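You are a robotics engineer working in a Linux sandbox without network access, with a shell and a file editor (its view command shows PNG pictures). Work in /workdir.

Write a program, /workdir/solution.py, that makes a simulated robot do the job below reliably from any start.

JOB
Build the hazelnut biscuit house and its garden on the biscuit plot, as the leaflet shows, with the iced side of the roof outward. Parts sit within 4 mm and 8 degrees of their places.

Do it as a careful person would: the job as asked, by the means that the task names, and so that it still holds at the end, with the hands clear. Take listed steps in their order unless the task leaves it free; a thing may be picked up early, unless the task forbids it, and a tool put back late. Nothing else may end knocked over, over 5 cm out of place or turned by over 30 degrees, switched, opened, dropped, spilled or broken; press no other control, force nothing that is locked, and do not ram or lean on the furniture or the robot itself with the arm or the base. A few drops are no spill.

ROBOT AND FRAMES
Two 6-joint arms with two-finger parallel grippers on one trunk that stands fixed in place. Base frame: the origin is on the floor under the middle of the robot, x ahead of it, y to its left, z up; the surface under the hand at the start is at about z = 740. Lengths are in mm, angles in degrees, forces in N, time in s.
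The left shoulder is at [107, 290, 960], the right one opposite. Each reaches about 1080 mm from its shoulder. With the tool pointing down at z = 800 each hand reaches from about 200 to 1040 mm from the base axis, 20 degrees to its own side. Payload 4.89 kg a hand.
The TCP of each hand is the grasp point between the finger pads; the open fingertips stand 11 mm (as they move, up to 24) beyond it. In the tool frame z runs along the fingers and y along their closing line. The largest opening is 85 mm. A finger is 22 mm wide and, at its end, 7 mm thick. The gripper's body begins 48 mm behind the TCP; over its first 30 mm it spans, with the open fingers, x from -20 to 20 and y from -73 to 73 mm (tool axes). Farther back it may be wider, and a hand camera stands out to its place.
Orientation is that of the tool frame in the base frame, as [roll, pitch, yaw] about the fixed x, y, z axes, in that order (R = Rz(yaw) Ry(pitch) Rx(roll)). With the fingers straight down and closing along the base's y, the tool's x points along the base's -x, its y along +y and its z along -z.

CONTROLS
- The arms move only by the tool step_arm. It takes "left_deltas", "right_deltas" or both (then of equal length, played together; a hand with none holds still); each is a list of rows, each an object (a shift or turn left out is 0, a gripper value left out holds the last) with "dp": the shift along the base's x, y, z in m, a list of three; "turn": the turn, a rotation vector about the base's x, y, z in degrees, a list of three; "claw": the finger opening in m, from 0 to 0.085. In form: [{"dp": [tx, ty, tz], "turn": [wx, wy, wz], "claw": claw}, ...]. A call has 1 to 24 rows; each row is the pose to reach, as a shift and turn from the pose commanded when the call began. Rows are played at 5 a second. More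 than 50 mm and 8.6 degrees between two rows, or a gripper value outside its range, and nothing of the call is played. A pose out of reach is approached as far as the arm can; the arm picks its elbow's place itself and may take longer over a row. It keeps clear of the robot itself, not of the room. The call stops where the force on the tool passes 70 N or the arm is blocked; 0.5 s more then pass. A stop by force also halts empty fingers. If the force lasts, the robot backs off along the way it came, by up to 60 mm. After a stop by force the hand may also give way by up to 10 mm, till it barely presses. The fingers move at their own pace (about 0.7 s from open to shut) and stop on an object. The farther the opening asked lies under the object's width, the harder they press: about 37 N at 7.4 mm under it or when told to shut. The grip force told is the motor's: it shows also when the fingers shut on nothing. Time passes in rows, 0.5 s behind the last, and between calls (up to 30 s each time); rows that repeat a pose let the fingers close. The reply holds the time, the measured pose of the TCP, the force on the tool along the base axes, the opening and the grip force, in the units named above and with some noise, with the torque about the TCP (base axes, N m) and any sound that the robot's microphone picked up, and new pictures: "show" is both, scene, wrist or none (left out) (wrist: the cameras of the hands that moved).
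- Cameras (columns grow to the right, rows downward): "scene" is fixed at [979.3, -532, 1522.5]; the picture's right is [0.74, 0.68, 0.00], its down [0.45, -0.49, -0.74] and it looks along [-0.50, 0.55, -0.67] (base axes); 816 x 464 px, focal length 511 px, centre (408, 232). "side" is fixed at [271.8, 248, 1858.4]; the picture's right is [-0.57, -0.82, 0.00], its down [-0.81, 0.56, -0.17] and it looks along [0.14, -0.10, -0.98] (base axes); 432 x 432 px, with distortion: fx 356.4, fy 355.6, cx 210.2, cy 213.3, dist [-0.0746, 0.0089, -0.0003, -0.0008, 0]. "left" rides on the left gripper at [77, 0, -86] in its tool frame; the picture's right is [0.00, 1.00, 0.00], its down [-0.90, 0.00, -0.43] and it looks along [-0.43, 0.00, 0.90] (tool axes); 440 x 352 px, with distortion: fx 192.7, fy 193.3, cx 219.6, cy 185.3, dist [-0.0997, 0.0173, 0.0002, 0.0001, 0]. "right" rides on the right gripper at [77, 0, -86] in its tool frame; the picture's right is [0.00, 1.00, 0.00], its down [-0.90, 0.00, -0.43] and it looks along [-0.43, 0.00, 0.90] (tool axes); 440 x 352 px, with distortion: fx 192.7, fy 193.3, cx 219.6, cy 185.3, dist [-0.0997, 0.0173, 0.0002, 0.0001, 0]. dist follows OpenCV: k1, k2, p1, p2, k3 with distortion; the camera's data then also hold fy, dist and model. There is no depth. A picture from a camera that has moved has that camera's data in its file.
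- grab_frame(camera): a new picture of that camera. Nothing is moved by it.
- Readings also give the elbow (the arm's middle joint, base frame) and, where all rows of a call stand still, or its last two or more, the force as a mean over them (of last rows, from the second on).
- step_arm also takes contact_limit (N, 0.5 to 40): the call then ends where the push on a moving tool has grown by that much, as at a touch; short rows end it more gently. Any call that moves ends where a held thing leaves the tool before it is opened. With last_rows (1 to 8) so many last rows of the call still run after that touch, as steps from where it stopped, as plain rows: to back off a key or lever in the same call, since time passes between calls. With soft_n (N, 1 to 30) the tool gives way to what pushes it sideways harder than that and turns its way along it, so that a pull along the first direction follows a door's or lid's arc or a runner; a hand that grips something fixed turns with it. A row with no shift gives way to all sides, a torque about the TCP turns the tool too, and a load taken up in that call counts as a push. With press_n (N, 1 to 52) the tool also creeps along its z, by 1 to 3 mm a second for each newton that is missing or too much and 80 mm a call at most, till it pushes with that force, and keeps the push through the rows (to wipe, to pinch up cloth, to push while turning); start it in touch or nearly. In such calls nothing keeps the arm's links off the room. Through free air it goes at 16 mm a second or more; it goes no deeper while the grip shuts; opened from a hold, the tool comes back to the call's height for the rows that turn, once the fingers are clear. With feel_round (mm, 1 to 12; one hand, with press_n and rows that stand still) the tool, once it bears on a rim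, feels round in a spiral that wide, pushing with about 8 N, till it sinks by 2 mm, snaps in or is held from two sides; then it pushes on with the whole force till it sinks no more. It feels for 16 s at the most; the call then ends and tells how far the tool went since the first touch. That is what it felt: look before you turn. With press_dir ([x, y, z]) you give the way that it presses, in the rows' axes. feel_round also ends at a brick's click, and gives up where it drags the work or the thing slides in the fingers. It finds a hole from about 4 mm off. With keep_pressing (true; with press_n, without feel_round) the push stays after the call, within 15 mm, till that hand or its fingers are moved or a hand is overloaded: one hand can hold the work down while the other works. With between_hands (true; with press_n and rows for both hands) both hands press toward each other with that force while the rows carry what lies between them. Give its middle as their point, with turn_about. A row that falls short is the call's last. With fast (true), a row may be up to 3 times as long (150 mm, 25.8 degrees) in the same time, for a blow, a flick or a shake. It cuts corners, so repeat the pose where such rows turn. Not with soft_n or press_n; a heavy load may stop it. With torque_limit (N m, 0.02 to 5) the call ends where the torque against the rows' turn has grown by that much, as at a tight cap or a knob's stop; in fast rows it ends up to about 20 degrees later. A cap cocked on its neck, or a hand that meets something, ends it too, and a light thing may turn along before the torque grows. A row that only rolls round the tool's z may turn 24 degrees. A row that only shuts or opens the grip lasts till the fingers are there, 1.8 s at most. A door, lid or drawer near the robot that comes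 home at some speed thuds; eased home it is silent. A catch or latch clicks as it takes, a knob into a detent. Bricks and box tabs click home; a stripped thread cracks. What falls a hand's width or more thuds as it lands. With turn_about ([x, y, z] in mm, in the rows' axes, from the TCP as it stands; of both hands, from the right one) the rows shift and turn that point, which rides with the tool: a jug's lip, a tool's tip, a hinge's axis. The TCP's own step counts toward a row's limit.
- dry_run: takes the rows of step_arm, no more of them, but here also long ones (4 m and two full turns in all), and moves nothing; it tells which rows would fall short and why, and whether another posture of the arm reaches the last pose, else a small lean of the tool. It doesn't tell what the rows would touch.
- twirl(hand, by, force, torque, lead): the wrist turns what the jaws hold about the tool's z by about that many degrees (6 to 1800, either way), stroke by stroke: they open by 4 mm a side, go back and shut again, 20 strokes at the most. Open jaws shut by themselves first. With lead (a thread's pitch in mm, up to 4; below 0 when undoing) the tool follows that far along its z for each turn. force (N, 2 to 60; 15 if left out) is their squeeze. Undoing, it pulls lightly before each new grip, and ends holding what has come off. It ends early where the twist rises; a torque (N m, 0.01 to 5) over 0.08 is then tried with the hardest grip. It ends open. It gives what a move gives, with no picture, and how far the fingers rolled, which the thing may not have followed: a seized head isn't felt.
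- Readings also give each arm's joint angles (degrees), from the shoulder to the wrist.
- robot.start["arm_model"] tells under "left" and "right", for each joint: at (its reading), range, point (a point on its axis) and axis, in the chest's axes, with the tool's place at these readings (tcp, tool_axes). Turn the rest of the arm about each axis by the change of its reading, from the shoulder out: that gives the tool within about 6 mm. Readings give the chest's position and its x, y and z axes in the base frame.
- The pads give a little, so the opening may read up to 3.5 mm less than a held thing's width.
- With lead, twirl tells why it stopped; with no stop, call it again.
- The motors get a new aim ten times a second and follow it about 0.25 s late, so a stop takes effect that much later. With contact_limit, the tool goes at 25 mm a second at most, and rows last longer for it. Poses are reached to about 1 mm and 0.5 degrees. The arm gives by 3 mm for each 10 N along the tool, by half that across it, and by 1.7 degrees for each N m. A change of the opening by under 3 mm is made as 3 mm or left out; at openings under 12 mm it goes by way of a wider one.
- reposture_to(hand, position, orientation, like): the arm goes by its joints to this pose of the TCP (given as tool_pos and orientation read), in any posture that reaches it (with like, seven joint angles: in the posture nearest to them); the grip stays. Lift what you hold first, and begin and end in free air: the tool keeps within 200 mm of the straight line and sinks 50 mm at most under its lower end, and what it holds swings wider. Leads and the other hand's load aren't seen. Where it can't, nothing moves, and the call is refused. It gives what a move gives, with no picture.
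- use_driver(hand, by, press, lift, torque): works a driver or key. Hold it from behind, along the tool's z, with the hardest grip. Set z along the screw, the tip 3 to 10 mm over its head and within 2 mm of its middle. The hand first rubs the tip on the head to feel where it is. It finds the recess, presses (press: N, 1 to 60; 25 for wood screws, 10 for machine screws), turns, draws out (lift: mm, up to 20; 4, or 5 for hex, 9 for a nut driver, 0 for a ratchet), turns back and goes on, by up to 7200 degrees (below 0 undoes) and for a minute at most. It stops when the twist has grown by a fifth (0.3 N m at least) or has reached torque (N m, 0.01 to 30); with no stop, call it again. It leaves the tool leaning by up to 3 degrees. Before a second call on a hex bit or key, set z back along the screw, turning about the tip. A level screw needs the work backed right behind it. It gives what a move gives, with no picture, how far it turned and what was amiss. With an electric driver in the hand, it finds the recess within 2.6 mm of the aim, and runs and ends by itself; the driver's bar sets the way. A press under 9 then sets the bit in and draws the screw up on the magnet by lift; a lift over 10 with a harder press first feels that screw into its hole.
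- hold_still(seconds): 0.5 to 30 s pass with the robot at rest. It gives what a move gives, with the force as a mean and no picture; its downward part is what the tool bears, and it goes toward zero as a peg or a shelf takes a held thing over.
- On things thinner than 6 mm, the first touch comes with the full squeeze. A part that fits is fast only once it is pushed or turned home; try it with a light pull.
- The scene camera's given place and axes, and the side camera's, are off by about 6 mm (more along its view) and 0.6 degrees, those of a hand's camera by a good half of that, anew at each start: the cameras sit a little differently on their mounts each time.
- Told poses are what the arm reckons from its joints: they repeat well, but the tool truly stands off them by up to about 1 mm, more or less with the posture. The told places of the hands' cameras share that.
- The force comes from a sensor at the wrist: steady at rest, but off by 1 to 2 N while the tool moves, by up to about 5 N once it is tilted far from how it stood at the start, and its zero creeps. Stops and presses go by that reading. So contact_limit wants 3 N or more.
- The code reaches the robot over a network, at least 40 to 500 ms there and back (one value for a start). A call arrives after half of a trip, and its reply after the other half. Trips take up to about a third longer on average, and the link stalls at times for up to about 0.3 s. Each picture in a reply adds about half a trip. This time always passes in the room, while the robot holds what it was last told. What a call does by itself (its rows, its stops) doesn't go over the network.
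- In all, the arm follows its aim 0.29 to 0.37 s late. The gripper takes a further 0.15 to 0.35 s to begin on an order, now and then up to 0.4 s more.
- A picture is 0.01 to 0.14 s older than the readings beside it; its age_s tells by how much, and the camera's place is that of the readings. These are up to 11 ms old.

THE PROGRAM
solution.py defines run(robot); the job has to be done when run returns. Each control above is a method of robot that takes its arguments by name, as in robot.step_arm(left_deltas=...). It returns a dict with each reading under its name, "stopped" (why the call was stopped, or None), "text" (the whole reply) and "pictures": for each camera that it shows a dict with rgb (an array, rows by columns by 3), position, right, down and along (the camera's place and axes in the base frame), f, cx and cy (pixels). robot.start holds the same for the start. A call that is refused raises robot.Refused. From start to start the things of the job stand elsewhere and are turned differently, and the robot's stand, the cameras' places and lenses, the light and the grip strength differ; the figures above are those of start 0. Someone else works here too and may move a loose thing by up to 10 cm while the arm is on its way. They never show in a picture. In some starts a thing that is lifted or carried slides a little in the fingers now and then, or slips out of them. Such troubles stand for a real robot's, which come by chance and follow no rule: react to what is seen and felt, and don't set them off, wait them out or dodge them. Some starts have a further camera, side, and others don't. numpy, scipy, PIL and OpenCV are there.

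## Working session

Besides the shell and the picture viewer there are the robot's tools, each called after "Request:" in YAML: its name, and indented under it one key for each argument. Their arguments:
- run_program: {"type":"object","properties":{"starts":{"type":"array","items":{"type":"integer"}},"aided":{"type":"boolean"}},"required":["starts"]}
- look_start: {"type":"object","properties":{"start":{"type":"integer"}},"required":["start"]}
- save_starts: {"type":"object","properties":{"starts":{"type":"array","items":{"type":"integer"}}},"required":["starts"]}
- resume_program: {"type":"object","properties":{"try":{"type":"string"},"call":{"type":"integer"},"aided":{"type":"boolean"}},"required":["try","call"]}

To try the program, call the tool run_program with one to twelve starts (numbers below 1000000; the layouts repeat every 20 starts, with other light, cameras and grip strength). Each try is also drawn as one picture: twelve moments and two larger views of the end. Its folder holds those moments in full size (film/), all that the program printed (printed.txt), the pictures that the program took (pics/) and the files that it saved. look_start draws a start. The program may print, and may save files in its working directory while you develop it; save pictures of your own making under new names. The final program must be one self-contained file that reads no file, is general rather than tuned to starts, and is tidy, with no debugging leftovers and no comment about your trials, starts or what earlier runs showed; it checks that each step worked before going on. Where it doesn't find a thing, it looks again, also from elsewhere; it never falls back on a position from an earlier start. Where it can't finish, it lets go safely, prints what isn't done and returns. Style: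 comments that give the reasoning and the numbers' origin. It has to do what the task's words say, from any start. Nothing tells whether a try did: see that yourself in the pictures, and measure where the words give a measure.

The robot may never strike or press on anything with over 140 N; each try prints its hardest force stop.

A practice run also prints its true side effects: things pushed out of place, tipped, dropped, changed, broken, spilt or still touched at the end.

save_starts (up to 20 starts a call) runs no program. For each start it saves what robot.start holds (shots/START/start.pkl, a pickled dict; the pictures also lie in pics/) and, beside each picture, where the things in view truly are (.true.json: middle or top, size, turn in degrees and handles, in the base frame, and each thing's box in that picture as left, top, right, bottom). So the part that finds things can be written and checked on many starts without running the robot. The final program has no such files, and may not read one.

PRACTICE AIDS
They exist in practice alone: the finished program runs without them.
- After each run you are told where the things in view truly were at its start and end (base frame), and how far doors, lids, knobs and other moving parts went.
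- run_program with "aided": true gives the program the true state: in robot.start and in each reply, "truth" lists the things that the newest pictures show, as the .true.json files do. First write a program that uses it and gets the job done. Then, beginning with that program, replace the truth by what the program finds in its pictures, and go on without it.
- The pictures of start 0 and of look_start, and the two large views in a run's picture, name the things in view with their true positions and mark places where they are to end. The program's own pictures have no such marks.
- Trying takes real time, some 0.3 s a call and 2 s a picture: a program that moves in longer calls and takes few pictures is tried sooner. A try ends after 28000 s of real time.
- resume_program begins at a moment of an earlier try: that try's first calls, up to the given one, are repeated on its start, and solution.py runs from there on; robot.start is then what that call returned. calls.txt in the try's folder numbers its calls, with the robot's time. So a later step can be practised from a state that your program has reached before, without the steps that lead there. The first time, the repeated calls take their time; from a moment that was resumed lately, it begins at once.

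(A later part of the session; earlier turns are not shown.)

```bash
cd /workdir/dev/parts; cat 10_geo.py 20_see.py
```

```text
import collections
import functools
import itertools

import cv2
import numpy as np
from scipy.ndimage import maximum_filter
from scipy.spatial.distance import cdist
from scipy.spatial.transform import Rotation

# ----------------------------------------------------------------------------- frames

def frame(position=(0, 0, 0), axes=None):
    pose = np.eye(4)
    pose[:3, 3] = position
    if axes is not None:
        pose[:3, :3] = axes
    return pose


def shift(x=0.0, y=0.0, z=0.0):
    return frame((x, y, z))


def turn(x=0.0, y=0.0, z=0.0):
    """The frame of a rotation vector in degrees."""
    return frame(axes=cv2.Rodrigues(np.radians([x, y, z]).astype(float))[0])


def nudge(step):
    """The frame of a six-vector: shift, then rotation vector."""
    return shift(*step[:3]) @ turn(*step[3:])


def inverse(pose):
    return frame(-pose[:3, 3] @ pose[:3, :3], pose[:3, :3].T)


def carry(pose, points):
    return np.asarray(points, float) @ pose[:3, :3].T + pose[:3, 3]


def between(start, goal):
    """Shift and rotation vector, along the outer axes, that take one pose to another."""
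    spin = Rotation.from_matrix(goal[:3, :3] @ start[:3, :3].T).as_rotvec(degrees=True)
    return goal[:3, 3] - start[:3, 3], spin


def moved(pose, by, spin=(0, 0, 0)):
    return frame(pose[:3, 3] + by, turn(*spin)[:3, :3] @ pose[:3, :3])


def levelled(pose, height):
    return shift(*pose[:2, 3], height) @ turn(z=np.degrees(np.arctan2(pose[1, 0], pose[0, 0])))


def unit(vectors):
    return vectors / np.maximum(np.linalg.norm(vectors, axis=-1, keepdims=True), 1e-9)


def grid(*axes):
    return np.stack(np.meshgrid(*axes, indexing="ij"), -1).reshape(-1, len(axes)).astype(float)


def span(limit, step):
    count = int(round(limit / step))
    return np.arange(-count, count + 1) * step


def lookup(image, points):
    """Bilinear samples of an image at (column, row) points of any shape."""
    flat = np.asarray(points, np.float32).reshape(-1, 2)
    padded = np.vstack([flat, np.zeros((1024 - len(flat) % 1024, 2), np.float32)])
    values = cv2.remap(image, padded.reshape(-1, 1024, 2), None, cv2.INTER_LINEAR,
                       borderMode=cv2.BORDER_REPLICATE)
    return values.reshape(len(padded), -1)[:len(flat)].reshape(points.shape[:-1] + image.shape[2:])


# ----------------------------------------------------------------------------- shapes

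PANEL = np.array([[1, 0, 0], [0, 0, -1], [0, 1, 0]], float)    # outline in x-z, thickness along y


class Shape:
    """A prism: an outline with holes, drawn out from `low` to `high`."""

    MARGIN = 40

    def __init__(self, loops, low, high, colour=None, axes=np.eye(3), pitch=3.0):
        self.colour, self.low, self.high, self.axes = colour, low, high, axes
        self.loops = []
        for index, loop in enumerate(loops):
            loop = np.array(loop, float)
            anticlockwise = cv2.contourArea(loop.astype(np.float32), True) > 0
            self.loops.append(loop if anticlockwise == (index == 0) else loop[::-1])
        self.starts = np.vstack(self.loops)
        self.sides = np.vstack([np.roll(loop, -1, 0) - loop for loop in self.loops])
        self.least = np.append(self.starts.min(0), low)
        self.most = np.append(self.starts.max(0), high)
        self.centre = axes @ (self.least + self.most) / 2
        self.radius = np.linalg.norm(self.most - self.least) / 2
        self._make_field()
        self._make_edges(pitch)

    def _make_field(self):
        """Signed distance to the outline, in half millimetre cells."""
        self.corner = self.least[:2] - self.MARGIN
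        size = np.ceil((self.most[:2] + self.MARGIN - self.corner) * 2).astype(int)
        mask = np.zeros(size[::-1], np.uint8)
        cv2.fillPoly(mask, [np.round((loop - self.corner) * 32).astype(np.int32) for loop in self.loops],
                     1, shift=4)
        outside, inside = (cv2.distanceTransform(m, cv2.DIST_L2, 5) for m in (1 - mask, mask))
        self.field = np.where(mask > 0, 1 - inside, outside).astype(np.float32) / 2

    def _make_edges(self, pitch):
        """Points along all edges, each with its direction and the normals of its two faces."""
        def stations(length):
            count = max(1, round(length / pitch))
            return (np.arange(count) + 0.5) / count

        up, rows = np.array([0, 0, 1.0]), []
        for loop in self.loops:
            sides = np.roll(loop, -1, 0) - loop
            normals = unit(np.c_[sides[:, 1], -sides[:, 0], np.zeros(len(loop))])
            for start, side, normal, before in zip(loop, sides, normals, np.roll(normals, 1, 0)):
                for share in stations(np.linalg.norm(side)):
                    for height, face in ((self.low, -up), (self.high, up)):
                        rows.append([[*(start + share * side), height], unit(np.append(side, 0)), face, normal])
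                if np.cross(before, normal)[2] > 0.05:
                    for share in stations(self.high - self.low):
                        rows.append([[*start, self.low + share * (self.high - self.low)], up, before, normal])
        self.points, self.tangents, self.normals_a, self.normals_b = np.swapaxes(rows, 0, 1) @ self.axes.T
        flat = grid(*(a + stations(b - a) * (b - a) for a, b in zip(self.least[:2], self.most[:2])))
        flat = flat[self.outline_distance(flat) < -1]
        levels = self.low + stations((self.high - self.low) / 2.5) * (self.high - self.low)
        self.core = np.vstack([np.c_[flat, np.full(len(flat), z)] for z in levels]) @ self.axes.T

    def outline_distance(self, flat):
        return lookup(self.field, (flat - self.corner) * 2)

    def distance(self, points):
        """Signed distance to the solid; it levels off at MARGIN."""
        local = points @ self.axes
        across = self.outline_distance(local[..., :2])
        along = np.maximum(self.low - local[..., 2], local[..., 2] - self.high)
        return (np.hypot(np.maximum(across, 0), np.maximum(along, 0))
                + np.minimum(np.maximum(across, along), 0))

    def ray_hits(self, origin, rays):
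        """How far each ray runs till it meets the solid, inf where it misses."""
        origin, rays = origin @ self.axes, rays @ self.axes
        depth = np.full(len(rays), np.inf)
        with np.errstate(divide="ignore", invalid="ignore"):
            a, b = (self.least - origin) / rays, (self.most - origin) / rays
            enter, leave = np.minimum(a, b), np.maximum(a, b)
            near = np.flatnonzero((enter.max(1) <= leave.min(1)) & (leave.min(1) > 0))
            if not len(near):
                return depth
            rays, enter, leave = rays[near, :2], enter[near, 2], leave[near, 2]
            on_cap = self.outline_distance(origin[:2] + np.clip(enter, -1e4, 1e4)[:, None] * rays) < 0
            gap = self.starts - origin[:2]
            skew = rays[:, :1] * self.sides[:, 1] - rays[:, 1:] * self.sides[:, 0]
            run = (gap[:, 0] * self.sides[:, 1] - gap[:, 1] * self.sides[:, 0]) / skew
            share = (gap[:, 0] * rays[:, 1:] - gap[:, 1] * rays[:, :1]) / skew
            on_side = (share >= 0) & (share <= 1) & (run >= np.maximum(enter, 0)[:, None]) & (run <= leave[:, None])
        depth[near] = np.where(on_cap & (enter > 0), enter, np.where(on_side, run, np.inf).min(1))
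        return depth


def box(x, y, width, height):
    return [(x + a * width / 2, y + b * height / 2) for a, b in ((-1, -1), (1, -1), (1, 1), (-1, 1))]


def arc(x, y, radius, degrees):
    return [(x + radius * np.cos(a), y + radius * np.sin(a)) for a in np.radians(degrees)]


def ring(x, y, radius, corners=16):
    return arc(x, y, radius, (np.arange(corners) + 0.5) * 360 / corners)


def panel(right_half, colour, holes=()):
    """A symmetric biscuit panel, 7 mm thick, from the right half of its outline."""
    left_half = [(-x, z) for x, z in right_half[::-1] if x > 0]
    return Shape([list(right_half) + left_half, *holes], -3.5, 3.5, colour, PANEL)


def ball(radius, colour):
    """A sphere's edge points, about a prism that it encloses."""
    shape = Shape([ring(0, 0, 0.7 * radius)], -0.7 * radius, 0.7 * radius, colour)
    normals, others = unit(np.random.default_rng(0).normal(size=(2, 160, 3)))
    shape.points, shape.tangents = radius * normals, unit(np.cross(normals, others))
    aside = 0.25 * np.cross(shape.tangents, normals)
    shape.normals_a, shape.normals_b = unit(normals + aside), unit(normals - aside)
    return shape


def tab(half):
    return [(half - 2, -9), (half, -7), (half, 0)]


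# Sizes as measured in rectified hand camera pictures.  A part's z = 0 is the level at which
# it stands on the biscuit (for the roof its middle, for a crown the foot's level).
GABLE = [(41.9, 0), (43.9, 2), (43.9, 34), (52.1, 34), (52.1, 2), (54.1, 0), (64, 0), (64, 56), (40.6, 79.4),
         (47.7, 86.5), (47.7, 89.3), (40.3, 96.7), (37.5, 96.7), (30.4, 89.6), (0, 120)]
ARCH = np.linspace(0, 75, 6)
SHAPES = {
    "wall": panel(tab(30) + [(62, 0), (62, 65), (52.1, 65), (50.1, 63), (50.1, 33.5), (41.9, 33.5), (41.9, 63),
                             (39.9, 65)], "orange"),
    "doorway gable": panel([(0, 47)] + arc(0, 33, 14, ARCH[::-1]) + [(14, 0)] + GABLE, "orange"),
    "window gable": panel(GABLE, "orange", [ring(0, 64.5, 12.5, 12)]),
    "door": panel(tab(10) + [(14, 0)] + arc(0, 31, 14, ARCH) + [(0, 45)], "dark"),
    "roof": panel([(68, -48.5), (68, 48.5)], "dark", [box(x, 0, 8.8, 16) for x in (-46, 46)]),
    "foot": panel(tab(13) + [(26, 0), (26, 3), (17, 21.5), (21, 21.5), (11.5, 46), (6, 46), (4, 44), (4, 23)],
                  "green"),
    "crown": panel([(4, 24), (4, 2), (6, 0), (26, 0), (26, 3), (17.5, 22), (21.5, 22), (12, 46), (15, 46),
                    (2, 76)], "green"),
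    "fence": panel(tab(20) + [(30, 0), (30, 25), (22.5, 32), (15, 25), (7.5, 32), (0, 25)], "orange"),
    "post": Shape([ring(0, 0, 6)], -9, 47, "golden"),
    "roll": Shape([ring(0, 0, 6)], -64, 64, "golden"),
    "chimney": Shape([box(0, 0, 18, 18)], -9, 121, "pale"),
}
STICK, BALL = Shape([ring(0, 0, 6)], -9, 36, "golden"), ball(6, "orange")
SLOTS = [(-48, 15, 8, 61), (48, 15, 8, 61), (-112, 60, 27, 8), (112, 60, 27, 8), (32, 100, 19, 19),
         (-132, -35, 8, 41), (132, -35, 8, 41), (-85, -100, 41, 8), (85, -100, 41, 8), (-20, -51, 8, 21)]
BISCUIT = Shape([box(0, 0, 300, 240)] + [box(*slot) for slot in SLOTS]
                + [ring(x, -100, 7, 8) for x in (-26, 26)], -10, 0, "biscuit", pitch=4.0)
BOARD = Shape([box(0, 0, 320, 260)], -20, -10, pitch=8.0)


class Body:
    def __init__(self, kind, shape, pose):
        self.kind, self.shape, self.pose = kind, shape, pose

    def at(self, pose):
        return Body(self.kind, self.shape, pose)

    @property
    def centre(self):
        return carry(self.pose, self.shape.centre)

    def distance(self, points):
        return self.shape.distance(carry(inverse(self.pose), points))


def part(kind, pose):
    return Body(kind, SHAPES[kind], pose)


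def pieces(bodies):
    """The bodies as a camera sees them: a gate post is a stick with a ball on it."""
    return [piece for body in bodies for piece in (
        [Body("stick", STICK, body.pose), Body("ball", BALL, body.pose @ shift(z=41))]
        if body.kind == "post" else [body])]


def first_hits(bodies, origin, rays):
    """For each ray the distance to the nearest body, and that body's index (-1 for none)."""
    depths = [np.full(len(rays), 1e9)]
    for body in bodies:
        back = inverse(body.pose)
        depths.append(body.shape.ray_hits(carry(back, origin), rays @ back[:3, :3].T))
    return np.min(depths, 0), np.argmin(depths, 0) - 1


# ----------------------------------------------------------------------------- the gripper

def gripper_boxes(opening):
    """The hand as boxes (least corner, most corner) in the tool frame.

    The jaws swing on links, so the tips come 13 mm forward as they shut.  The widths were
    measured in pictures of one hand taken by the other.
    """
    half, tip = opening / 2, fingertip(opening)
    boxes = [((-20, -45, -75), (20, 45, -48)), ((-38, -42, -150), (38, 42, -75)),
             ((-57, -18, -122), (-30, 18, -83)), ((38, -22, -116), (100, 22, -83))]
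    knuckle = min(half + 31, 68)
    for x, inner, outer, back, front in (
            (11, half, half + 7, 38, 0), (7.5, half, half + 14, 40, 6),
            (15, half + 4, half + 22, 47, 38), (16, half + 4, knuckle + 3, 58, 44),
            (19, 6, (knuckle + 70) / 2 + 3, 72, 58), (19.5, 6, 68, 100, 72)):
        for a, b in ((inner, outer), (-outer, -inner)):
            boxes.append(((-x, a, tip - back), (x, b, tip - front)))
    return np.array(boxes, float)


@functools.lru_cache(None)
def gripper_shapes(opening):
    return [Shape([box(*(least + most)[:2] / 2, *(most - least)[:2])], least[2], most[2], pitch=6.0)
            for least, most in gripper_boxes(opening)]


def fingertip(opening):
    """How far the tips stand beyond the TCP: 11 mm open, 24.5 mm shut, along the links' arc."""
    return float(np.interp(opening, [0, 12, 30, 50, 70, 85], [24.5, 24.5, 23.3, 20.5, 15.8, 11]))


# ----------------------------------------------------------------------------- pictures

class View:
    """A picture with its camera; `mount` is the correction found for the camera's told pose."""

    def __init__(self, picture, mount=np.eye(4), hands=(), tint=(0.0, 0.0)):
        self.rgb = np.asarray(picture["rgb"], np.float32)
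        self.told = frame(picture["position"], np.array([picture[k] for k in ("right", "down", "along")], float).T)
        self.mount, self.tint = mount, tint
        self.focal = np.array([picture["f"], picture.get("fy", picture["f"])], float)
        self.middle = np.array([picture["cx"], picture["cy"]], float)
        self.distortion = np.array(picture.get("dist", [0] * 5), float)
        self.maps = {}
        self.clear = self._mask(hands)

    @property
    def pose(self):
        return self.told @ self.mount

    def project(self, points, camera=None):
        local = carry(inverse(self.pose if camera is None else camera), points)
        flat = np.clip(local[..., :2] / np.maximum(local[..., 2:], 1e-3), -3, 3)
        x, y = flat[..., 0], flat[..., 1]
        r2 = x * x + y * y
        k1, k2, p1, p2, _ = self.distortion
        skew = np.stack([2 * p1 * x * y + p2 * (r2 + 2 * x * x), p1 * (r2 + 2 * y * y) + 2 * p2 * x * y], -1)
        near = np.minimum(r2, 3.0)                  # the lens model holds only inside the picture
        return (flat * (1 + k1 * near + k2 * near * near)[..., None] + skew) * self.focal + self.middle

    def trace(self, bodies):
        """For every second pixel, the distance to the body that it should show and that body's index."""
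        rows, columns = (np.arange(0, size, 2) for size in self.clear.shape)
        pixels = np.ascontiguousarray(grid(rows, columns)[:, None, ::-1])
        lens = np.array([[self.focal[0], 0, self.middle[0]], [0, self.focal[1], self.middle[1]], [0, 0, 1]])
        flat = cv2.undistortPoints(pixels, lens, self.distortion)[:, 0]
        rays = unit(np.c_[flat, np.ones(len(flat))]) @ self.pose[:3, :3].T
        return (a.reshape(len(rows), -1) for a in first_hits(bodies, self.pose[:3, 3], rays))

    def hues(self):
        """Log red/green, log blue/green and log brightness, each about 0 on the table's wood."""
        logs = np.log(cv2.GaussianBlur(self.rgb, (0, 0), 0.6) + 8)
        green = logs[..., 1]
        return (logs[..., 0] - green - 0.125 - self.tint[0], logs[..., 2] - green + 0.24 - self.tint[1],
                green - np.percentile(green[self.clear > 0], 70))

    def likeness(self, colour):
        """For each pixel, from 0 to 1, how well it fits a kind of biscuit.

        All the wood lies on the line red = -blue / 2, lit or shaded.  Orange and chocolate
        lie 0.12 and 0.17 to its red side, green far to the other, and the golden rods are
        0.24 less blue than the table.  The pale wafer differs from wood in brightness alone.
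        """
        if not self.maps:
            red, blue, light = self.hues()
            off_wood = red + blue / 2

            def ramp(value, zero, one):
                return np.clip((value - zero) / (one - zero), 0, 1)

            self.maps = {
                "biscuit": ramp(light, -1.3, 0.0),
                "orange": ramp(off_wood, 0.02, 0.09) * ramp(red, 0.07, 0.19) * ramp(blue, 0.0, -0.12),
                "dark": ramp(off_wood, 0.03, 0.11) * ramp(blue, -0.12, -0.02) * ramp(light, -0.1, -0.5),
                "green": ramp(off_wood, -0.12, -0.36),
                "golden": ramp(blue, -0.08, -0.24) * ramp(off_wood, 0.1, 0.03) * ramp(red, -0.1, -0.02)
                          * ramp(light, -1.0, -0.6),
                "pale": ramp(light, -0.6, 0.3) * ramp(blue, -0.14, -0.06)}
        return self.maps[colour]

    def _mask(self, hands):
        """1 where the picture shows the room, 0 on the hands and on the rim."""
        mask = np.zeros(self.rgb.shape[:2], np.uint8)
        for tool, opening in hands:
            for least, most in np.delete(gripper_boxes(opening), [1, 2, 3], 0):     # those lie behind the camera
                corners = self.project(carry(tool, grid(*zip(least, most))))
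                cv2.fillConvexPoly(mask, cv2.convexHull(np.round(corners).astype(np.int32)), 1)
        mask[[0, -1]] = mask[:, [0, -1]] = 1
        return 1 - cv2.dilate(mask, np.ones((7, 7), np.uint8)).astype(np.float32)
```

```bash
cd /workdir/dev/parts; cat 25_fit.py 30_world.py
```

```text
FAINT = ("golden", "pale")      # too like the plot or the wood to go by colour alone: any edge counts


class Outline:
    """The edge points of a body that a view shows, in the body's frame.

    A part counts with its silhouette only, since its faces differ little in shade; the
    plot counts with all rims of its top, since its slots are dark from every side.
    """

    def __init__(self, view, body, others):
        shape, eye = body.shape, view.pose[:3, 3]
        sight = carry(inverse(body.pose), eye) - shape.points
        is_plot = shape is BISCUIT
        if is_plot:
            keep, outward = shape.normals_a[:, 2] > 0.5, shape.normals_b
        else:
            keep = (shape.normals_a * sight).sum(1) * (shape.normals_b * sight).sum(1) < 0
            outward = shape.normals_a + shape.normals_b
        points, tangents, outward, sight = (a[keep] for a in (shape.points, shape.tangents, outward, sight))
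        aside = unit(np.cross(tangents, sight))
        aside *= np.sign((aside * outward).sum(1))[:, None]
        depth = np.linalg.norm(sight, axis=1)
        aside *= depth[:, None] / view.focal[0]                     # about one pixel

        pixels = view.project(carry(body.pose, points))
        along = view.project(carry(body.pose, points + tangents)) - pixels
        normals = unit(along[:, ::-1] * [1, -1])
        normals *= np.sign(((view.project(carry(body.pose, points + aside)) - pixels) * normals).sum(1))[:, None]
        keep = lookup(view.clear, pixels) > 0.9

        bodies = [Body("board", BOARD, body.pose) if is_plot else body] + others
        hues = np.array([b.shape.colour for b in bodies] + [None], object)
        inner_depth, _ = first_hits(others, eye, unit(carry(body.pose, points - aside) - eye))
        outer_depth, outer = first_hits(bodies, eye, unit(carry(body.pose, points + 2 * aside) - eye))
        keep &= np.minimum(inner_depth, outer_depth) > depth - 2
        if is_plot:                                 # only against the dark board is a rim sharp
            keep &= np.array([b.shape is BOARD for b in bodies] + [False])[outer]
        else:
            # The shadows between the racks' rails look like biscuit, so edges there are left out.
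            keep &= (hues[outer] != shape.colour) & (hues[outer] != "rail")
        self.view, self.body = view, body
        self.points, self.normals = points[keep], normals[keep]
        # Points crowd on foreshortened edges; under 3 pixels apart they tell the same.
        self.weights = np.minimum(np.linalg.norm(along[keep], axis=1), 1.0)

    def contrast(self, poses):
        """For each pose of the body, how much more the inside is like it than the outside."""
        likeness = self.view.likeness(self.body.shape.colour)
        pixels = self.view.project(self.points @ np.swapaxes(poses[:, :3, :3], 1, 2) + poses[:, None, :3, 3])
        step = 1.5 * self.normals
        score = lookup(likeness, pixels - step) - lookup(likeness, pixels + step)
        if self.body.shape.colour in FAINT:
            jump = lookup(self.view.rgb, pixels - step) - lookup(self.view.rgb, pixels + step)
            score = score / 2 + np.minimum(np.linalg.norm(jump, axis=-1) / 80, 0.5)
        return score @ self.weights

    def find(self, pixels, reach):
        """The edge next to each pixel, along its normal, and whether there is one."""
        steps = span(reach + 2, 0.5)
        spots = pixels[:, None] + self.normals[:, None] * steps[:, None]
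        sideways = self.normals[:, None, ::-1] * [1, -1]
        colours = sum(lookup(self.view.rgb, spots + k * sideways) for k in (-0.7, 0, 0.7)) / 3
        like = lookup(self.view.likeness(self.body.shape.colour), spots)
        strength = np.linalg.norm(colours[:, 2:] + np.roll(colours, -1, 1)[:, 2:]
                                  - colours[:, :-2] - np.roll(colours, 1, 1)[:, :-2], axis=2)[:, 2:-2] / 3
        before, here, after = strength[:, :-2], strength[:, 1:-1], strength[:, 2:]
        falls = (like[:, :-6] - like[:, 6:])[:, 1:-1]
        if self.body.shape.colour in FAINT:
            falls = np.maximum(falls, 0) + 0.3
        merit = ((here >= before) & (here > after) & (here > 5) & (falls > 0.15)) * falls * np.sqrt(here)
        merit = merit * np.exp(-0.5 * (steps[4:-4] / reach) ** 2)
        rows, best = np.arange(len(pixels)), merit.argmax(1)
        a, b, c = before[rows, best], here[rows, best], after[rows, best]
        offset = steps[4:-4][best] + 0.25 * np.clip((a - c) / np.minimum(a - 2 * b + c, -1e-6), -1, 1)
        return pixels + self.normals * offset[:, None], merit[rows, best] > 0


class Fit:
    """Moves a rigid group of bodies till their edges lie on those in the views."""

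    def __init__(self, views, bodies, others=(), about=None):
        self.views, self.first = views, pieces(bodies)
        self.others = pieces([b for b in others if b not in bodies])
        self.about = frame(bodies[0].centre, bodies[0].pose[:3, :3]) if about is None else about
        self.step = np.zeros(12)                    # of the group about `about`, of the camera
        self.support = self.seen = 0.0

    def change(self, step=None):
        return self.about @ nudge((self.step if step is None else step)[:6]) @ inverse(self.about)

    @property
    def pose(self):
        return self.change() @ self.first[0].pose

    def outlines(self):
        bodies = [b.at(self.change() @ b.pose) for b in self.first]
        return [(old, Outline(view, new, [b for b in bodies if b is not new] + self.others))
                for view in self.views for old, new in zip(self.first, bodies)]

    def search(self, *ranges):
        """Tries every step of a grid (six lists of values) and takes the best."""
        steps = self.step[:6] + grid(*ranges)
        changes = np.tile(np.eye(4), (len(steps), 1, 1))
        changes[:, :3, :3] = Rotation.from_rotvec(steps[:, 3:], degrees=True).as_matrix()
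        changes[:, :3, 3] = steps[:, :3]
        changes = self.about @ changes @ inverse(self.about)
        scores = sum(outline.contrast(changes @ body.pose) for body, outline in self.outlines())
        self.step[:6] = steps[np.argmax(scores)]
        return self

    def refine(self, spread, reaches=(3, 2, 1.5), mount=(0,) * 6):
        """Robust least squares; `spread` is how far each of the six steps may be off, 0 holds it.

        Afterwards `seen` is the length of outline in view, in points, and `support` the share
        of it that has an edge within a pixel.
        """
        spread = np.array([*spread, *mount], float)
        free, prior = np.flatnonzero(spread), self.step.copy()
        for reach in reaches:
            outlines = [(body, outline) for body, outline in self.outlines() if len(outline.points)]
            if not outlines:
                self.support = self.seen = 0.0
                return self

            def pixels(step):
                change, camera = self.change(step), nudge(step[6:])
                return [o.view.project(carry(change @ body.pose, o.points), o.view.pose @ camera)
                        for body, o in outlines]

            edges, found = (np.concatenate(a) for a in zip(
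                *(o.find(p, reach) for (_, o), p in zip(outlines, pixels(self.step)))))
            normals, weights = (np.concatenate(a) for a in zip(*((o.normals, o.weights) for _, o in outlines)))

            def misses(step):
                return ((np.concatenate(pixels(step)) - edges) * normals).sum(1)

            miss = misses(self.step)
            slopes = np.array([(misses(self.step + 0.05 * np.eye(12)[k]) - miss) / 0.05 for k in free])
            slopes, update = slopes.reshape(len(free), len(miss)), np.zeros(len(free))
            for scale in np.array([1.0, 0.6, 0.4, 0.3, 0.25]) * reach:
                # Neighbouring points share their errors, so each counts as good to one pixel only.
                trust = slopes * weights * found / (1 + ((miss + update @ slopes) / scale) ** 2) ** 2
                stiffness = 1 / spread[free] ** 2
                update = np.linalg.solve(trust @ slopes.T + np.diag(stiffness),
                                         stiffness * (prior - self.step)[free] - trust @ miss)
            self.step[free] += update
            self.seen = weights.sum()
            self.support = weights @ (found & (abs(miss + update @ slopes) < 1.0)) / self.seen
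        return self


# ----------------------------------------------------------------------------- the kit

def rails(x, y, length):
    return [Shape([box(x + side * 7, y, 5, length)], 0, 8, "rail", pitch=5.0) for side in (-1, 1)]


def in_row(x, y, z):
    return shift(x, y, z) @ turn(z=-90)


# A rack's frame lies on its floor, 8 mm over the table, with x across its rows.  Each rack
# is listed as the parts that it is packed with and the wood that it is made of.
RACKS = [
    ([("wall", in_row(-127.5, 0, 9)), ("wall", in_row(-76.5, 0, 9)),
      ("roof", in_row(-25.5, 0, 48.5)), ("roof", in_row(25.5, 0, 48.5)),
      ("doorway gable", in_row(76.5, 0, 0)), ("window gable", in_row(127.5, 0, 0)),
      ("chimney", in_row(100, -100, 9))],
     [Shape([box(0, -24, 306, 212)], -8, 0, pitch=8.0), Shape([ring(100, -100, 18, 8)], 0, 10, "rail", pitch=5.0)]
     + [rail for x in np.arange(-127.5, 128, 51) for rail in rails(x, 0, 140)]),
    ([("roll", shift(-127.5, -30, 16) @ turn(90)), ("door", in_row(-76.5, -30, 9)),
      ("post", in_row(-127.5, 80, 9)), ("post", in_row(-76.5, 80, 9))]
     + [(kind, in_row(x, y, z)) for y in (-50, 50)
        for kind, x, z in (("fence", -25.5, 9), ("fence", 25.5, 9), ("foot", 76.5, 9), ("crown", 127.5, 0))],
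     [Shape([box(0, 0, 306, 218)], -8, 0, pitch=8.0)] + rails(-76.5, -30, 60)
     + [Shape([ring(x, 80, 12, 8)], 0, 10, "rail", pitch=5.0) for x in (-127.5, -76.5)]
     + [Shape([box(-127.5, y, 20, 8)], 0, 14, "rail", pitch=5.0) for y in (-65, 5)]
     + [rail for x in np.arange(-25.5, 128, 51) for rail in rails(x, 0, 200)])]


# ----------------------------------------------------------------------------- finding things

def sweep(views, pattern, height, area, headings, count=4):
    """The best poses of a pattern that stands level at a height, over all places and headings.

    The pattern is a list of (colour, points, weight).  Each colour's likeness is mapped onto
    level grids, so that the score of all places at once is a sum of shifted slices.
    """
    cell, pad = 4.0, 56
    xs, ys = (np.arange(low - pad * cell, high + pad * cell, cell) for low, high in area)
    flat, layers = grid(xs, ys), {}

    def layer(colour, level):
        if (colour, level) not in layers:
            total, seen = 0.0, 0.0
            for view in views:
                pixels = view.project(np.c_[flat, np.full(len(flat), height + level)])
                clear = lookup(view.clear, pixels)
                total, seen = total + clear * lookup(view.likeness(colour), pixels), seen + clear
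            unseen = 0.8 if colour == "biscuit" else 0.0       # the wood is nearly as bright
            mean = (total + 0.05 * unseen) / (seen + 0.05)
            layers[colour, level] = cv2.blur(mean.reshape(len(xs), len(ys)).astype(np.float32), (2, 2))
        return layers[colour, level]

    best = np.full((len(xs) - 2 * pad, len(ys) - 2 * pad), -np.inf, np.float32)
    heading = np.zeros_like(best)
    for yaw in headings:
        score = np.zeros_like(best)
        for colour, points, weight in pattern:
            total = np.zeros_like(best)
            for x, y, z in carry(turn(z=yaw), points):
                i, j = pad + round(x / cell + 0.5), pad + round(y / cell + 0.5)
                total += layer(colour, 8 * round(z / 8))[i:i + best.shape[0], j:j + best.shape[1]]
            score += total * (weight / len(points))
        heading[score > best] = yaw
        best = np.maximum(best, score)
    peaks = np.argwhere(best == maximum_filter(best, 11))
    peaks = peaks[np.argsort(-best[tuple(peaks.T)])][:count]
    return [shift(xs[pad + i], ys[pad + j], height) @ turn(z=heading[i, j]) for i, j in peaks]


def thinned(points, count):
    return points[np.random.default_rng(0).permutation(len(points))[:count]]


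def plot_pattern():
    """Dark in the slots and on the board's rim, bright beside them."""
    flat = grid(span(168, 2), span(138, 2))
    edge = BISCUIT.outline_distance(flat)
    inside = (abs(flat) < (148, 118)).all(1)
    points = np.c_[flat, np.zeros(len(flat))]
    return [("biscuit", thinned(points[(edge > 2) & inside], 40), -1.0),
            ("biscuit", thinned(points[(abs(edge - 4) < 2) & ~inside], 50), -1.0),
            ("biscuit", thinned(points[abs(edge + 8) < 2], 70), 2.0)]


def parts_pattern(bodies):
    """Each colour where the parts have it, and not in the air over and around them."""
    pattern, bodies = [], pieces(bodies)
    for colour in sorted({body.shape.colour for body in bodies} - set(FAINT)):
        own = [body for body in bodies if body.shape.colour == colour]
        points = np.vstack([thinned(carry(body.pose, body.shape.core), 16) for body in own])
        around = np.vstack([points + (x, y, 0) for x in (-60, 0, 60) for y in (-60, 0, 60)])
        around = around[(np.min([body.distance(around) for body in own], 0) > 35)
                        & (np.linalg.norm(around[:, :2], axis=1) < 215)]
        pattern += [(colour, points, 1.0), (colour, thinned(around, 30), -0.5)]
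    return pattern


def locate(views, bodies, pattern, height, near=None):
    """Where a level group of bodies, given in its own frame, stands: (pose, support)."""
    if near is None:                                # all that the arms reach
        area, headings, flips = ((260, 900), (-640, 640)), span(180, 3), (0, 180)
    else:
        area, flips = [(c - 130, c + 130) for c in near[:2, 3]], (0,)
        headings = np.degrees(np.arctan2(near[1, 0], near[0, 0])) + span(45, 3)
    results = []
    for guess in sweep(views, pattern, height, area, headings):
        for start in (guess @ turn(z=flip) for flip in flips):
            fit = Fit(views, [b.at(start @ b.pose) for b in bodies], about=start)
            fit.search(span(12, 3), span(12, 3), [0], [0], [0], span(4.5, 1.5))
            fit.refine((5, 5, 2, 0, 0, 2), (3, 2))
            results.append((fit.change() @ start, fit.support * min(1.0, fit.seen / 150)))
    pose, support = max(results, key=lambda result: result[1])
    return levelled(pose, height), support
```

```bash
cd /workdir/dev/parts; cat 40_arm.py
```

```text
# ----------------------------------------------------------------------------- the arms

DOWN = frame(axes=np.diag([-1.0, 1.0, -1.0]))
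CAMERA = frame((77, 0, -86), np.array([[0, 1, 0], [-0.9026, 0, -0.4306], [-0.4306, 0, 0.9026]]).T)
ROW_TIME = 0.2
TURN_SPEED = 40.0       # degrees a second, just under the 8.6 that a row may turn


class Trouble(Exception):
    """A step went wrong in a way that looking and trying again may mend."""


class Astray(Trouble):
    """A part is no longer where it was believed to be; `body` is that belief."""

    def __init__(self, why, body):
        super().__init__(why)
        self.body = body


def stance_poses(stances):
    """Tool poses of stances: place, lean (a level rotation vector) and heading."""
    stances = np.atleast_2d(stances)
    zero = np.zeros(len(stances))
    spin = (Rotation.from_rotvec(np.c_[stances[:, 3:5], zero], degrees=True)
            * Rotation.from_rotvec(np.c_[zero, zero, stances[:, 5]], degrees=True))
    poses = np.tile(np.eye(4), (len(stances), 1, 1))
    poses[:, :3, :3], poses[:, :3, 3] = spin.as_matrix() @ DOWN[:3, :3], stances[:, :3]
    return poses


def paced(stances, speed):
    """Rows along a line of stances: easing in and out, and slow at bends, which the arm would cut."""
    def lengths(line):
        steps = np.diff(line, axis=0)
        spin = np.linalg.norm(steps[:, 3:5], axis=1) + abs(steps[:, 5])
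        return steps, np.maximum(np.linalg.norm(steps[:, :3], axis=1), spin * speed / TURN_SPEED)

    def resampled(line, marks, at):
        return np.array([np.interp(at, marks, column) for column in line.T]).T

    stances = np.asarray(stances, float)
    run = np.append(0, np.cumsum(lengths(stances)[1] + 1e-6))
    dense = resampled(stances, run, np.linspace(0, run[-1], int(run[-1] / 3) + 3))
    steps, length = lengths(dense)
    heading = steps[:, :3] / np.maximum(length, 1e-6)[:, None]
    bend = np.linalg.norm(np.diff(heading, axis=0), axis=1)
    limit = np.minimum(speed, np.r_[30, 60 / np.maximum(bend, 1e-3), 30])
    run = np.append(0, np.cumsum(length))
    limit = np.sqrt(np.min(limit[None] ** 2 + 2 * 500 * abs(run[:, None] - run[None]), axis=1))
    time = np.append(0, np.cumsum(2 * length / (limit[1:] + limit[:-1]) + 1e-9))
    return list(stance_poses(resampled(dense, time, np.linspace(0, time[-1], int(time[-1] / ROW_TIME) + 2)[1:])))


class Hand:
    """One arm with its gripper and camera.  All moves are reckoned from the measured pose."""

    def __init__(self, robot, side, readings):
        self.robot, self.side, self.readings = robot, side, readings
        self.sign = 1 if side == "left" else -1
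        self.mount, self.tint = np.eye(4), (0.0, 0.0)
        self.load = None                            # the held part, posed in the tool frame
        self.home = None                            # the pose at which it was gripped
        model = robot.start["arm_model"][side]
        self.real = [k for k, axis in enumerate(model["axis"]) if any(axis)]
        self.at, self.ranges, self.pivots, self.axes = (
            np.array(model[key], float)[self.real] for key in ("at", "range", "point", "axis"))
        self.chest = frame(readings["chest position"], np.array(readings["chest axes"], float).T)
        self.tool = frame(model["tcp"], np.array(model["tool_axes"], float).T)

    @property
    def pose(self):
        axes = Rotation.from_euler("xyz", self.readings[self.side + "_orientation"], degrees=True).as_matrix()
        return frame(self.readings[self.side + "_tool_pos"], axes)

    @property
    def opening(self):
        return self.readings[self.side + "_gripper_width"]

    @property
    def squeeze(self):
        return self.readings[self.side + "_gripper_force"]

    @property
    def joints(self):
        return np.array(self.readings[self.side + "_joint angles"], float)[self.real]

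    def chain(self, joints):
        """The tool's pose, and a point on each joint's axis with that axis."""
        pose, pivots, axes = self.chest, [], []
        for pivot, axis, angle in zip(self.pivots, self.axes, joints - self.at):
            pivots.append(carry(pose, pivot))
            axes.append(pose[:3, :3] @ axis)
            spin = turn(*(axis * angle))
            pose = pose @ frame(pivot - spin[:3, :3] @ pivot, spin[:3, :3])
        return pose @ self.tool, np.array(pivots), np.array(axes)

    def solve(self, pose):
        """Joint angles for a pose in the start's posture, or None if they come near a limit."""
        joints = self.at.copy()
        for _ in range(30):
            tool, pivots, axes = self.chain(joints)
            spin = cv2.Rodrigues(pose[:3, :3] @ tool[:3, :3].T)[0].ravel()
            miss = np.append((pose[:3, 3] - tool[:3, 3]) / 300, spin)
            if abs(miss).max() < 0.004:
                joints[5] = (joints[5] + 180) % 360 - 180
                inside = (joints > self.ranges[:, 0] + 2.5).all() and (joints < self.ranges[:, 1] - 2.5).all()
                # The arm is unsteady with the elbow stretched or the wrist's axes in line.
                return joints if inside and joints[2] > 10 and 22 < abs(joints[4]) < 158 else None
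            slopes = np.hstack([np.cross(axes, tool[:3, 3] - pivots) / 300, axes]).T
            step = np.degrees(np.linalg.solve(slopes.T @ slopes + 1e-3 * np.eye(6), slopes.T @ miss))
            joints = joints + step / max(1.0, abs(step[:5]).max() / 25, abs(step[5]) / 60)
        return None

    def strain(self, *poses):
        """0 for poses in easy reach, more as the elbow stretches or the last joint nears its stop."""
        joints = [self.solve(pose) for pose in poses]
        if any(angles is None for angles in joints):
            return np.inf
        return max(max(40 - angles[2], 0) / 4 + max(abs(angles[5]) - 150, 0) / 4 for angles in joints)

    def links(self, joints):
        """Points along the arm from the elbow to the gripper; the links are about 50 mm in radius."""
        tool, pivots, _ = self.chain(joints)
        corners = [*pivots[2:5], pivots[5] - 100 * tool[:3, 2], pivots[5]]
        return np.vstack([np.linspace(a, b, int(np.linalg.norm(b - a) / 35) + 2)
                          for a, b in zip(corners, corners[1:])])

    def bodies(self, pose=None):
        """The hand and what it holds."""
        pose = self.pose if pose is None else pose
        held = [] if self.load is None else [self.load.at(pose @ self.load.pose)]
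        return held + [Body("hand", shape, pose) for shape in gripper_shapes(round(self.opening))]

    def stance(self, pose=None):
        """A pose as a stance, its heading counted so that the last joint stays off its stop."""
        joints = self.joints if pose is None else self.solve(pose)
        if joints is None:
            raise Trouble("out of reach")
        pose = self.pose if pose is None else pose
        axis = np.cross([0, 0, 1], -pose[:3, 2])
        lean = unit(axis) * np.degrees(np.arctan2(np.linalg.norm(axis), -pose[2, 2]))
        level = turn(*-lean) @ pose @ DOWN
        heading, near = np.degrees(np.arctan2(level[1, 0], level[0, 0])), self.sign * (joints[5] - joints[0])
        return np.r_[pose[:3, 3], lean[:2], near + (heading - near + 180) % 360 - 180]

    @property
    def held(self):
        return self.load.at(self.pose @ self.load.pose)

    @property
    def depth(self):
        """How far the held part reaches up between the fingers."""
        points = carry(self.load.pose, self.load.shape.points)
        return fingertip(self.opening) - points[abs(points[:, 0]) < 14, 2].min(initial=20.0)

    def rows(self, poses, claw=None):
        steps = [between(self.pose, pose) for pose in poses]
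        grip = {} if claw is None else {"claw": min(float(claw), 85.0) / 1000}
        return {self.side + "_deltas": [{"dp": (by / 1000).tolist(), "turn": spin.tolist(), **grip}
                                        for by, spin in steps]}

    def gets_through(self, poses):
        """Whether the robot would take these poses without meeting itself."""
        poses = [poses[round(k)] for k in np.linspace(0, len(poses) - 1, min(len(poses), 24))]
        return "fall short" not in self.robot.dry_run(**self.rows(poses))["text"]

    def follow(self, poses, claw=None, **options):
        """Plays rows; False if a touch or an overload ended them."""
        for first in range(0, len(poses), 24):
            try:
                self.readings.update(self.robot.step_arm(**self.rows(poses[first:first + 24], claw), **options))
            except self.robot.Refused as refusal:
                raise Trouble(f"a move was refused ({refusal})") from refusal
            stopped = self.readings["stopped"]
            if self.load is not None and ("left the tool" in str(stopped) or self.squeeze < 0.6):
                body, self.load = self.held, None
                raise Astray(f"the {body.kind} slipped out of the fingers", body)
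            if stopped:
                return False
        return True

    def along(self, stances, speed, claw=None):
        rows = paced(stances, speed)
        if not self.follow(rows + rows[-1:], claw):
            raise Trouble("the arm was stopped on its way")
        if np.linalg.norm(between(self.pose, rows[-1])[0]) > 6:
            raise Trouble("the arm fell short")

    def straight(self, *poses, speed=100.0, claw=None):
        self.along([self.stance()] + [self.stance(pose) for pose in poses], speed, claw)

    def feel(self, *legs, limit=4.0):
        """Goes straight to each (pose, speed) till it touches something; True if it got through untouched.

        A stop takes 0.3 s and the arm pushes back with 3.3 N a millimetre, so each 10 mm/s
        may add 10 N to the limit.
        """
        rows = [self.pose]
        for goal, speed in legs:
            start = rows[-1]
            by, spin = between(start, goal)
            count = int(max(np.linalg.norm(by) / (speed * ROW_TIME), np.linalg.norm(spin) / 2)) + 1
            rows += [moved(start, by * k / count, spin * k / count) for k in range(1, count + 1)]
        return self.follow(rows[1:], contact_limit=limit)

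    def fingers(self, claw):
        self.load = None
        self.follow([self.pose] * 2, claw)

    def view(self, picture=None):
        picture = picture or self.robot.grab_frame(camera=self.side)["pictures"][self.side]
        return View(picture, self.mount, [(self.pose, self.opening)], self.tint)


def viewpoint(target, distance, heading=0.0, lean=(0, 0), above=18.0):
    """The tool pose that has a target in the clear upper part of its camera's picture."""
    pose = stance_poses([0, 0, 0, *lean, heading])[0]
    sight = carry(pose @ CAMERA @ turn(above), [0, 0, distance])
    return moved(pose, np.asarray(target) - sight)
```

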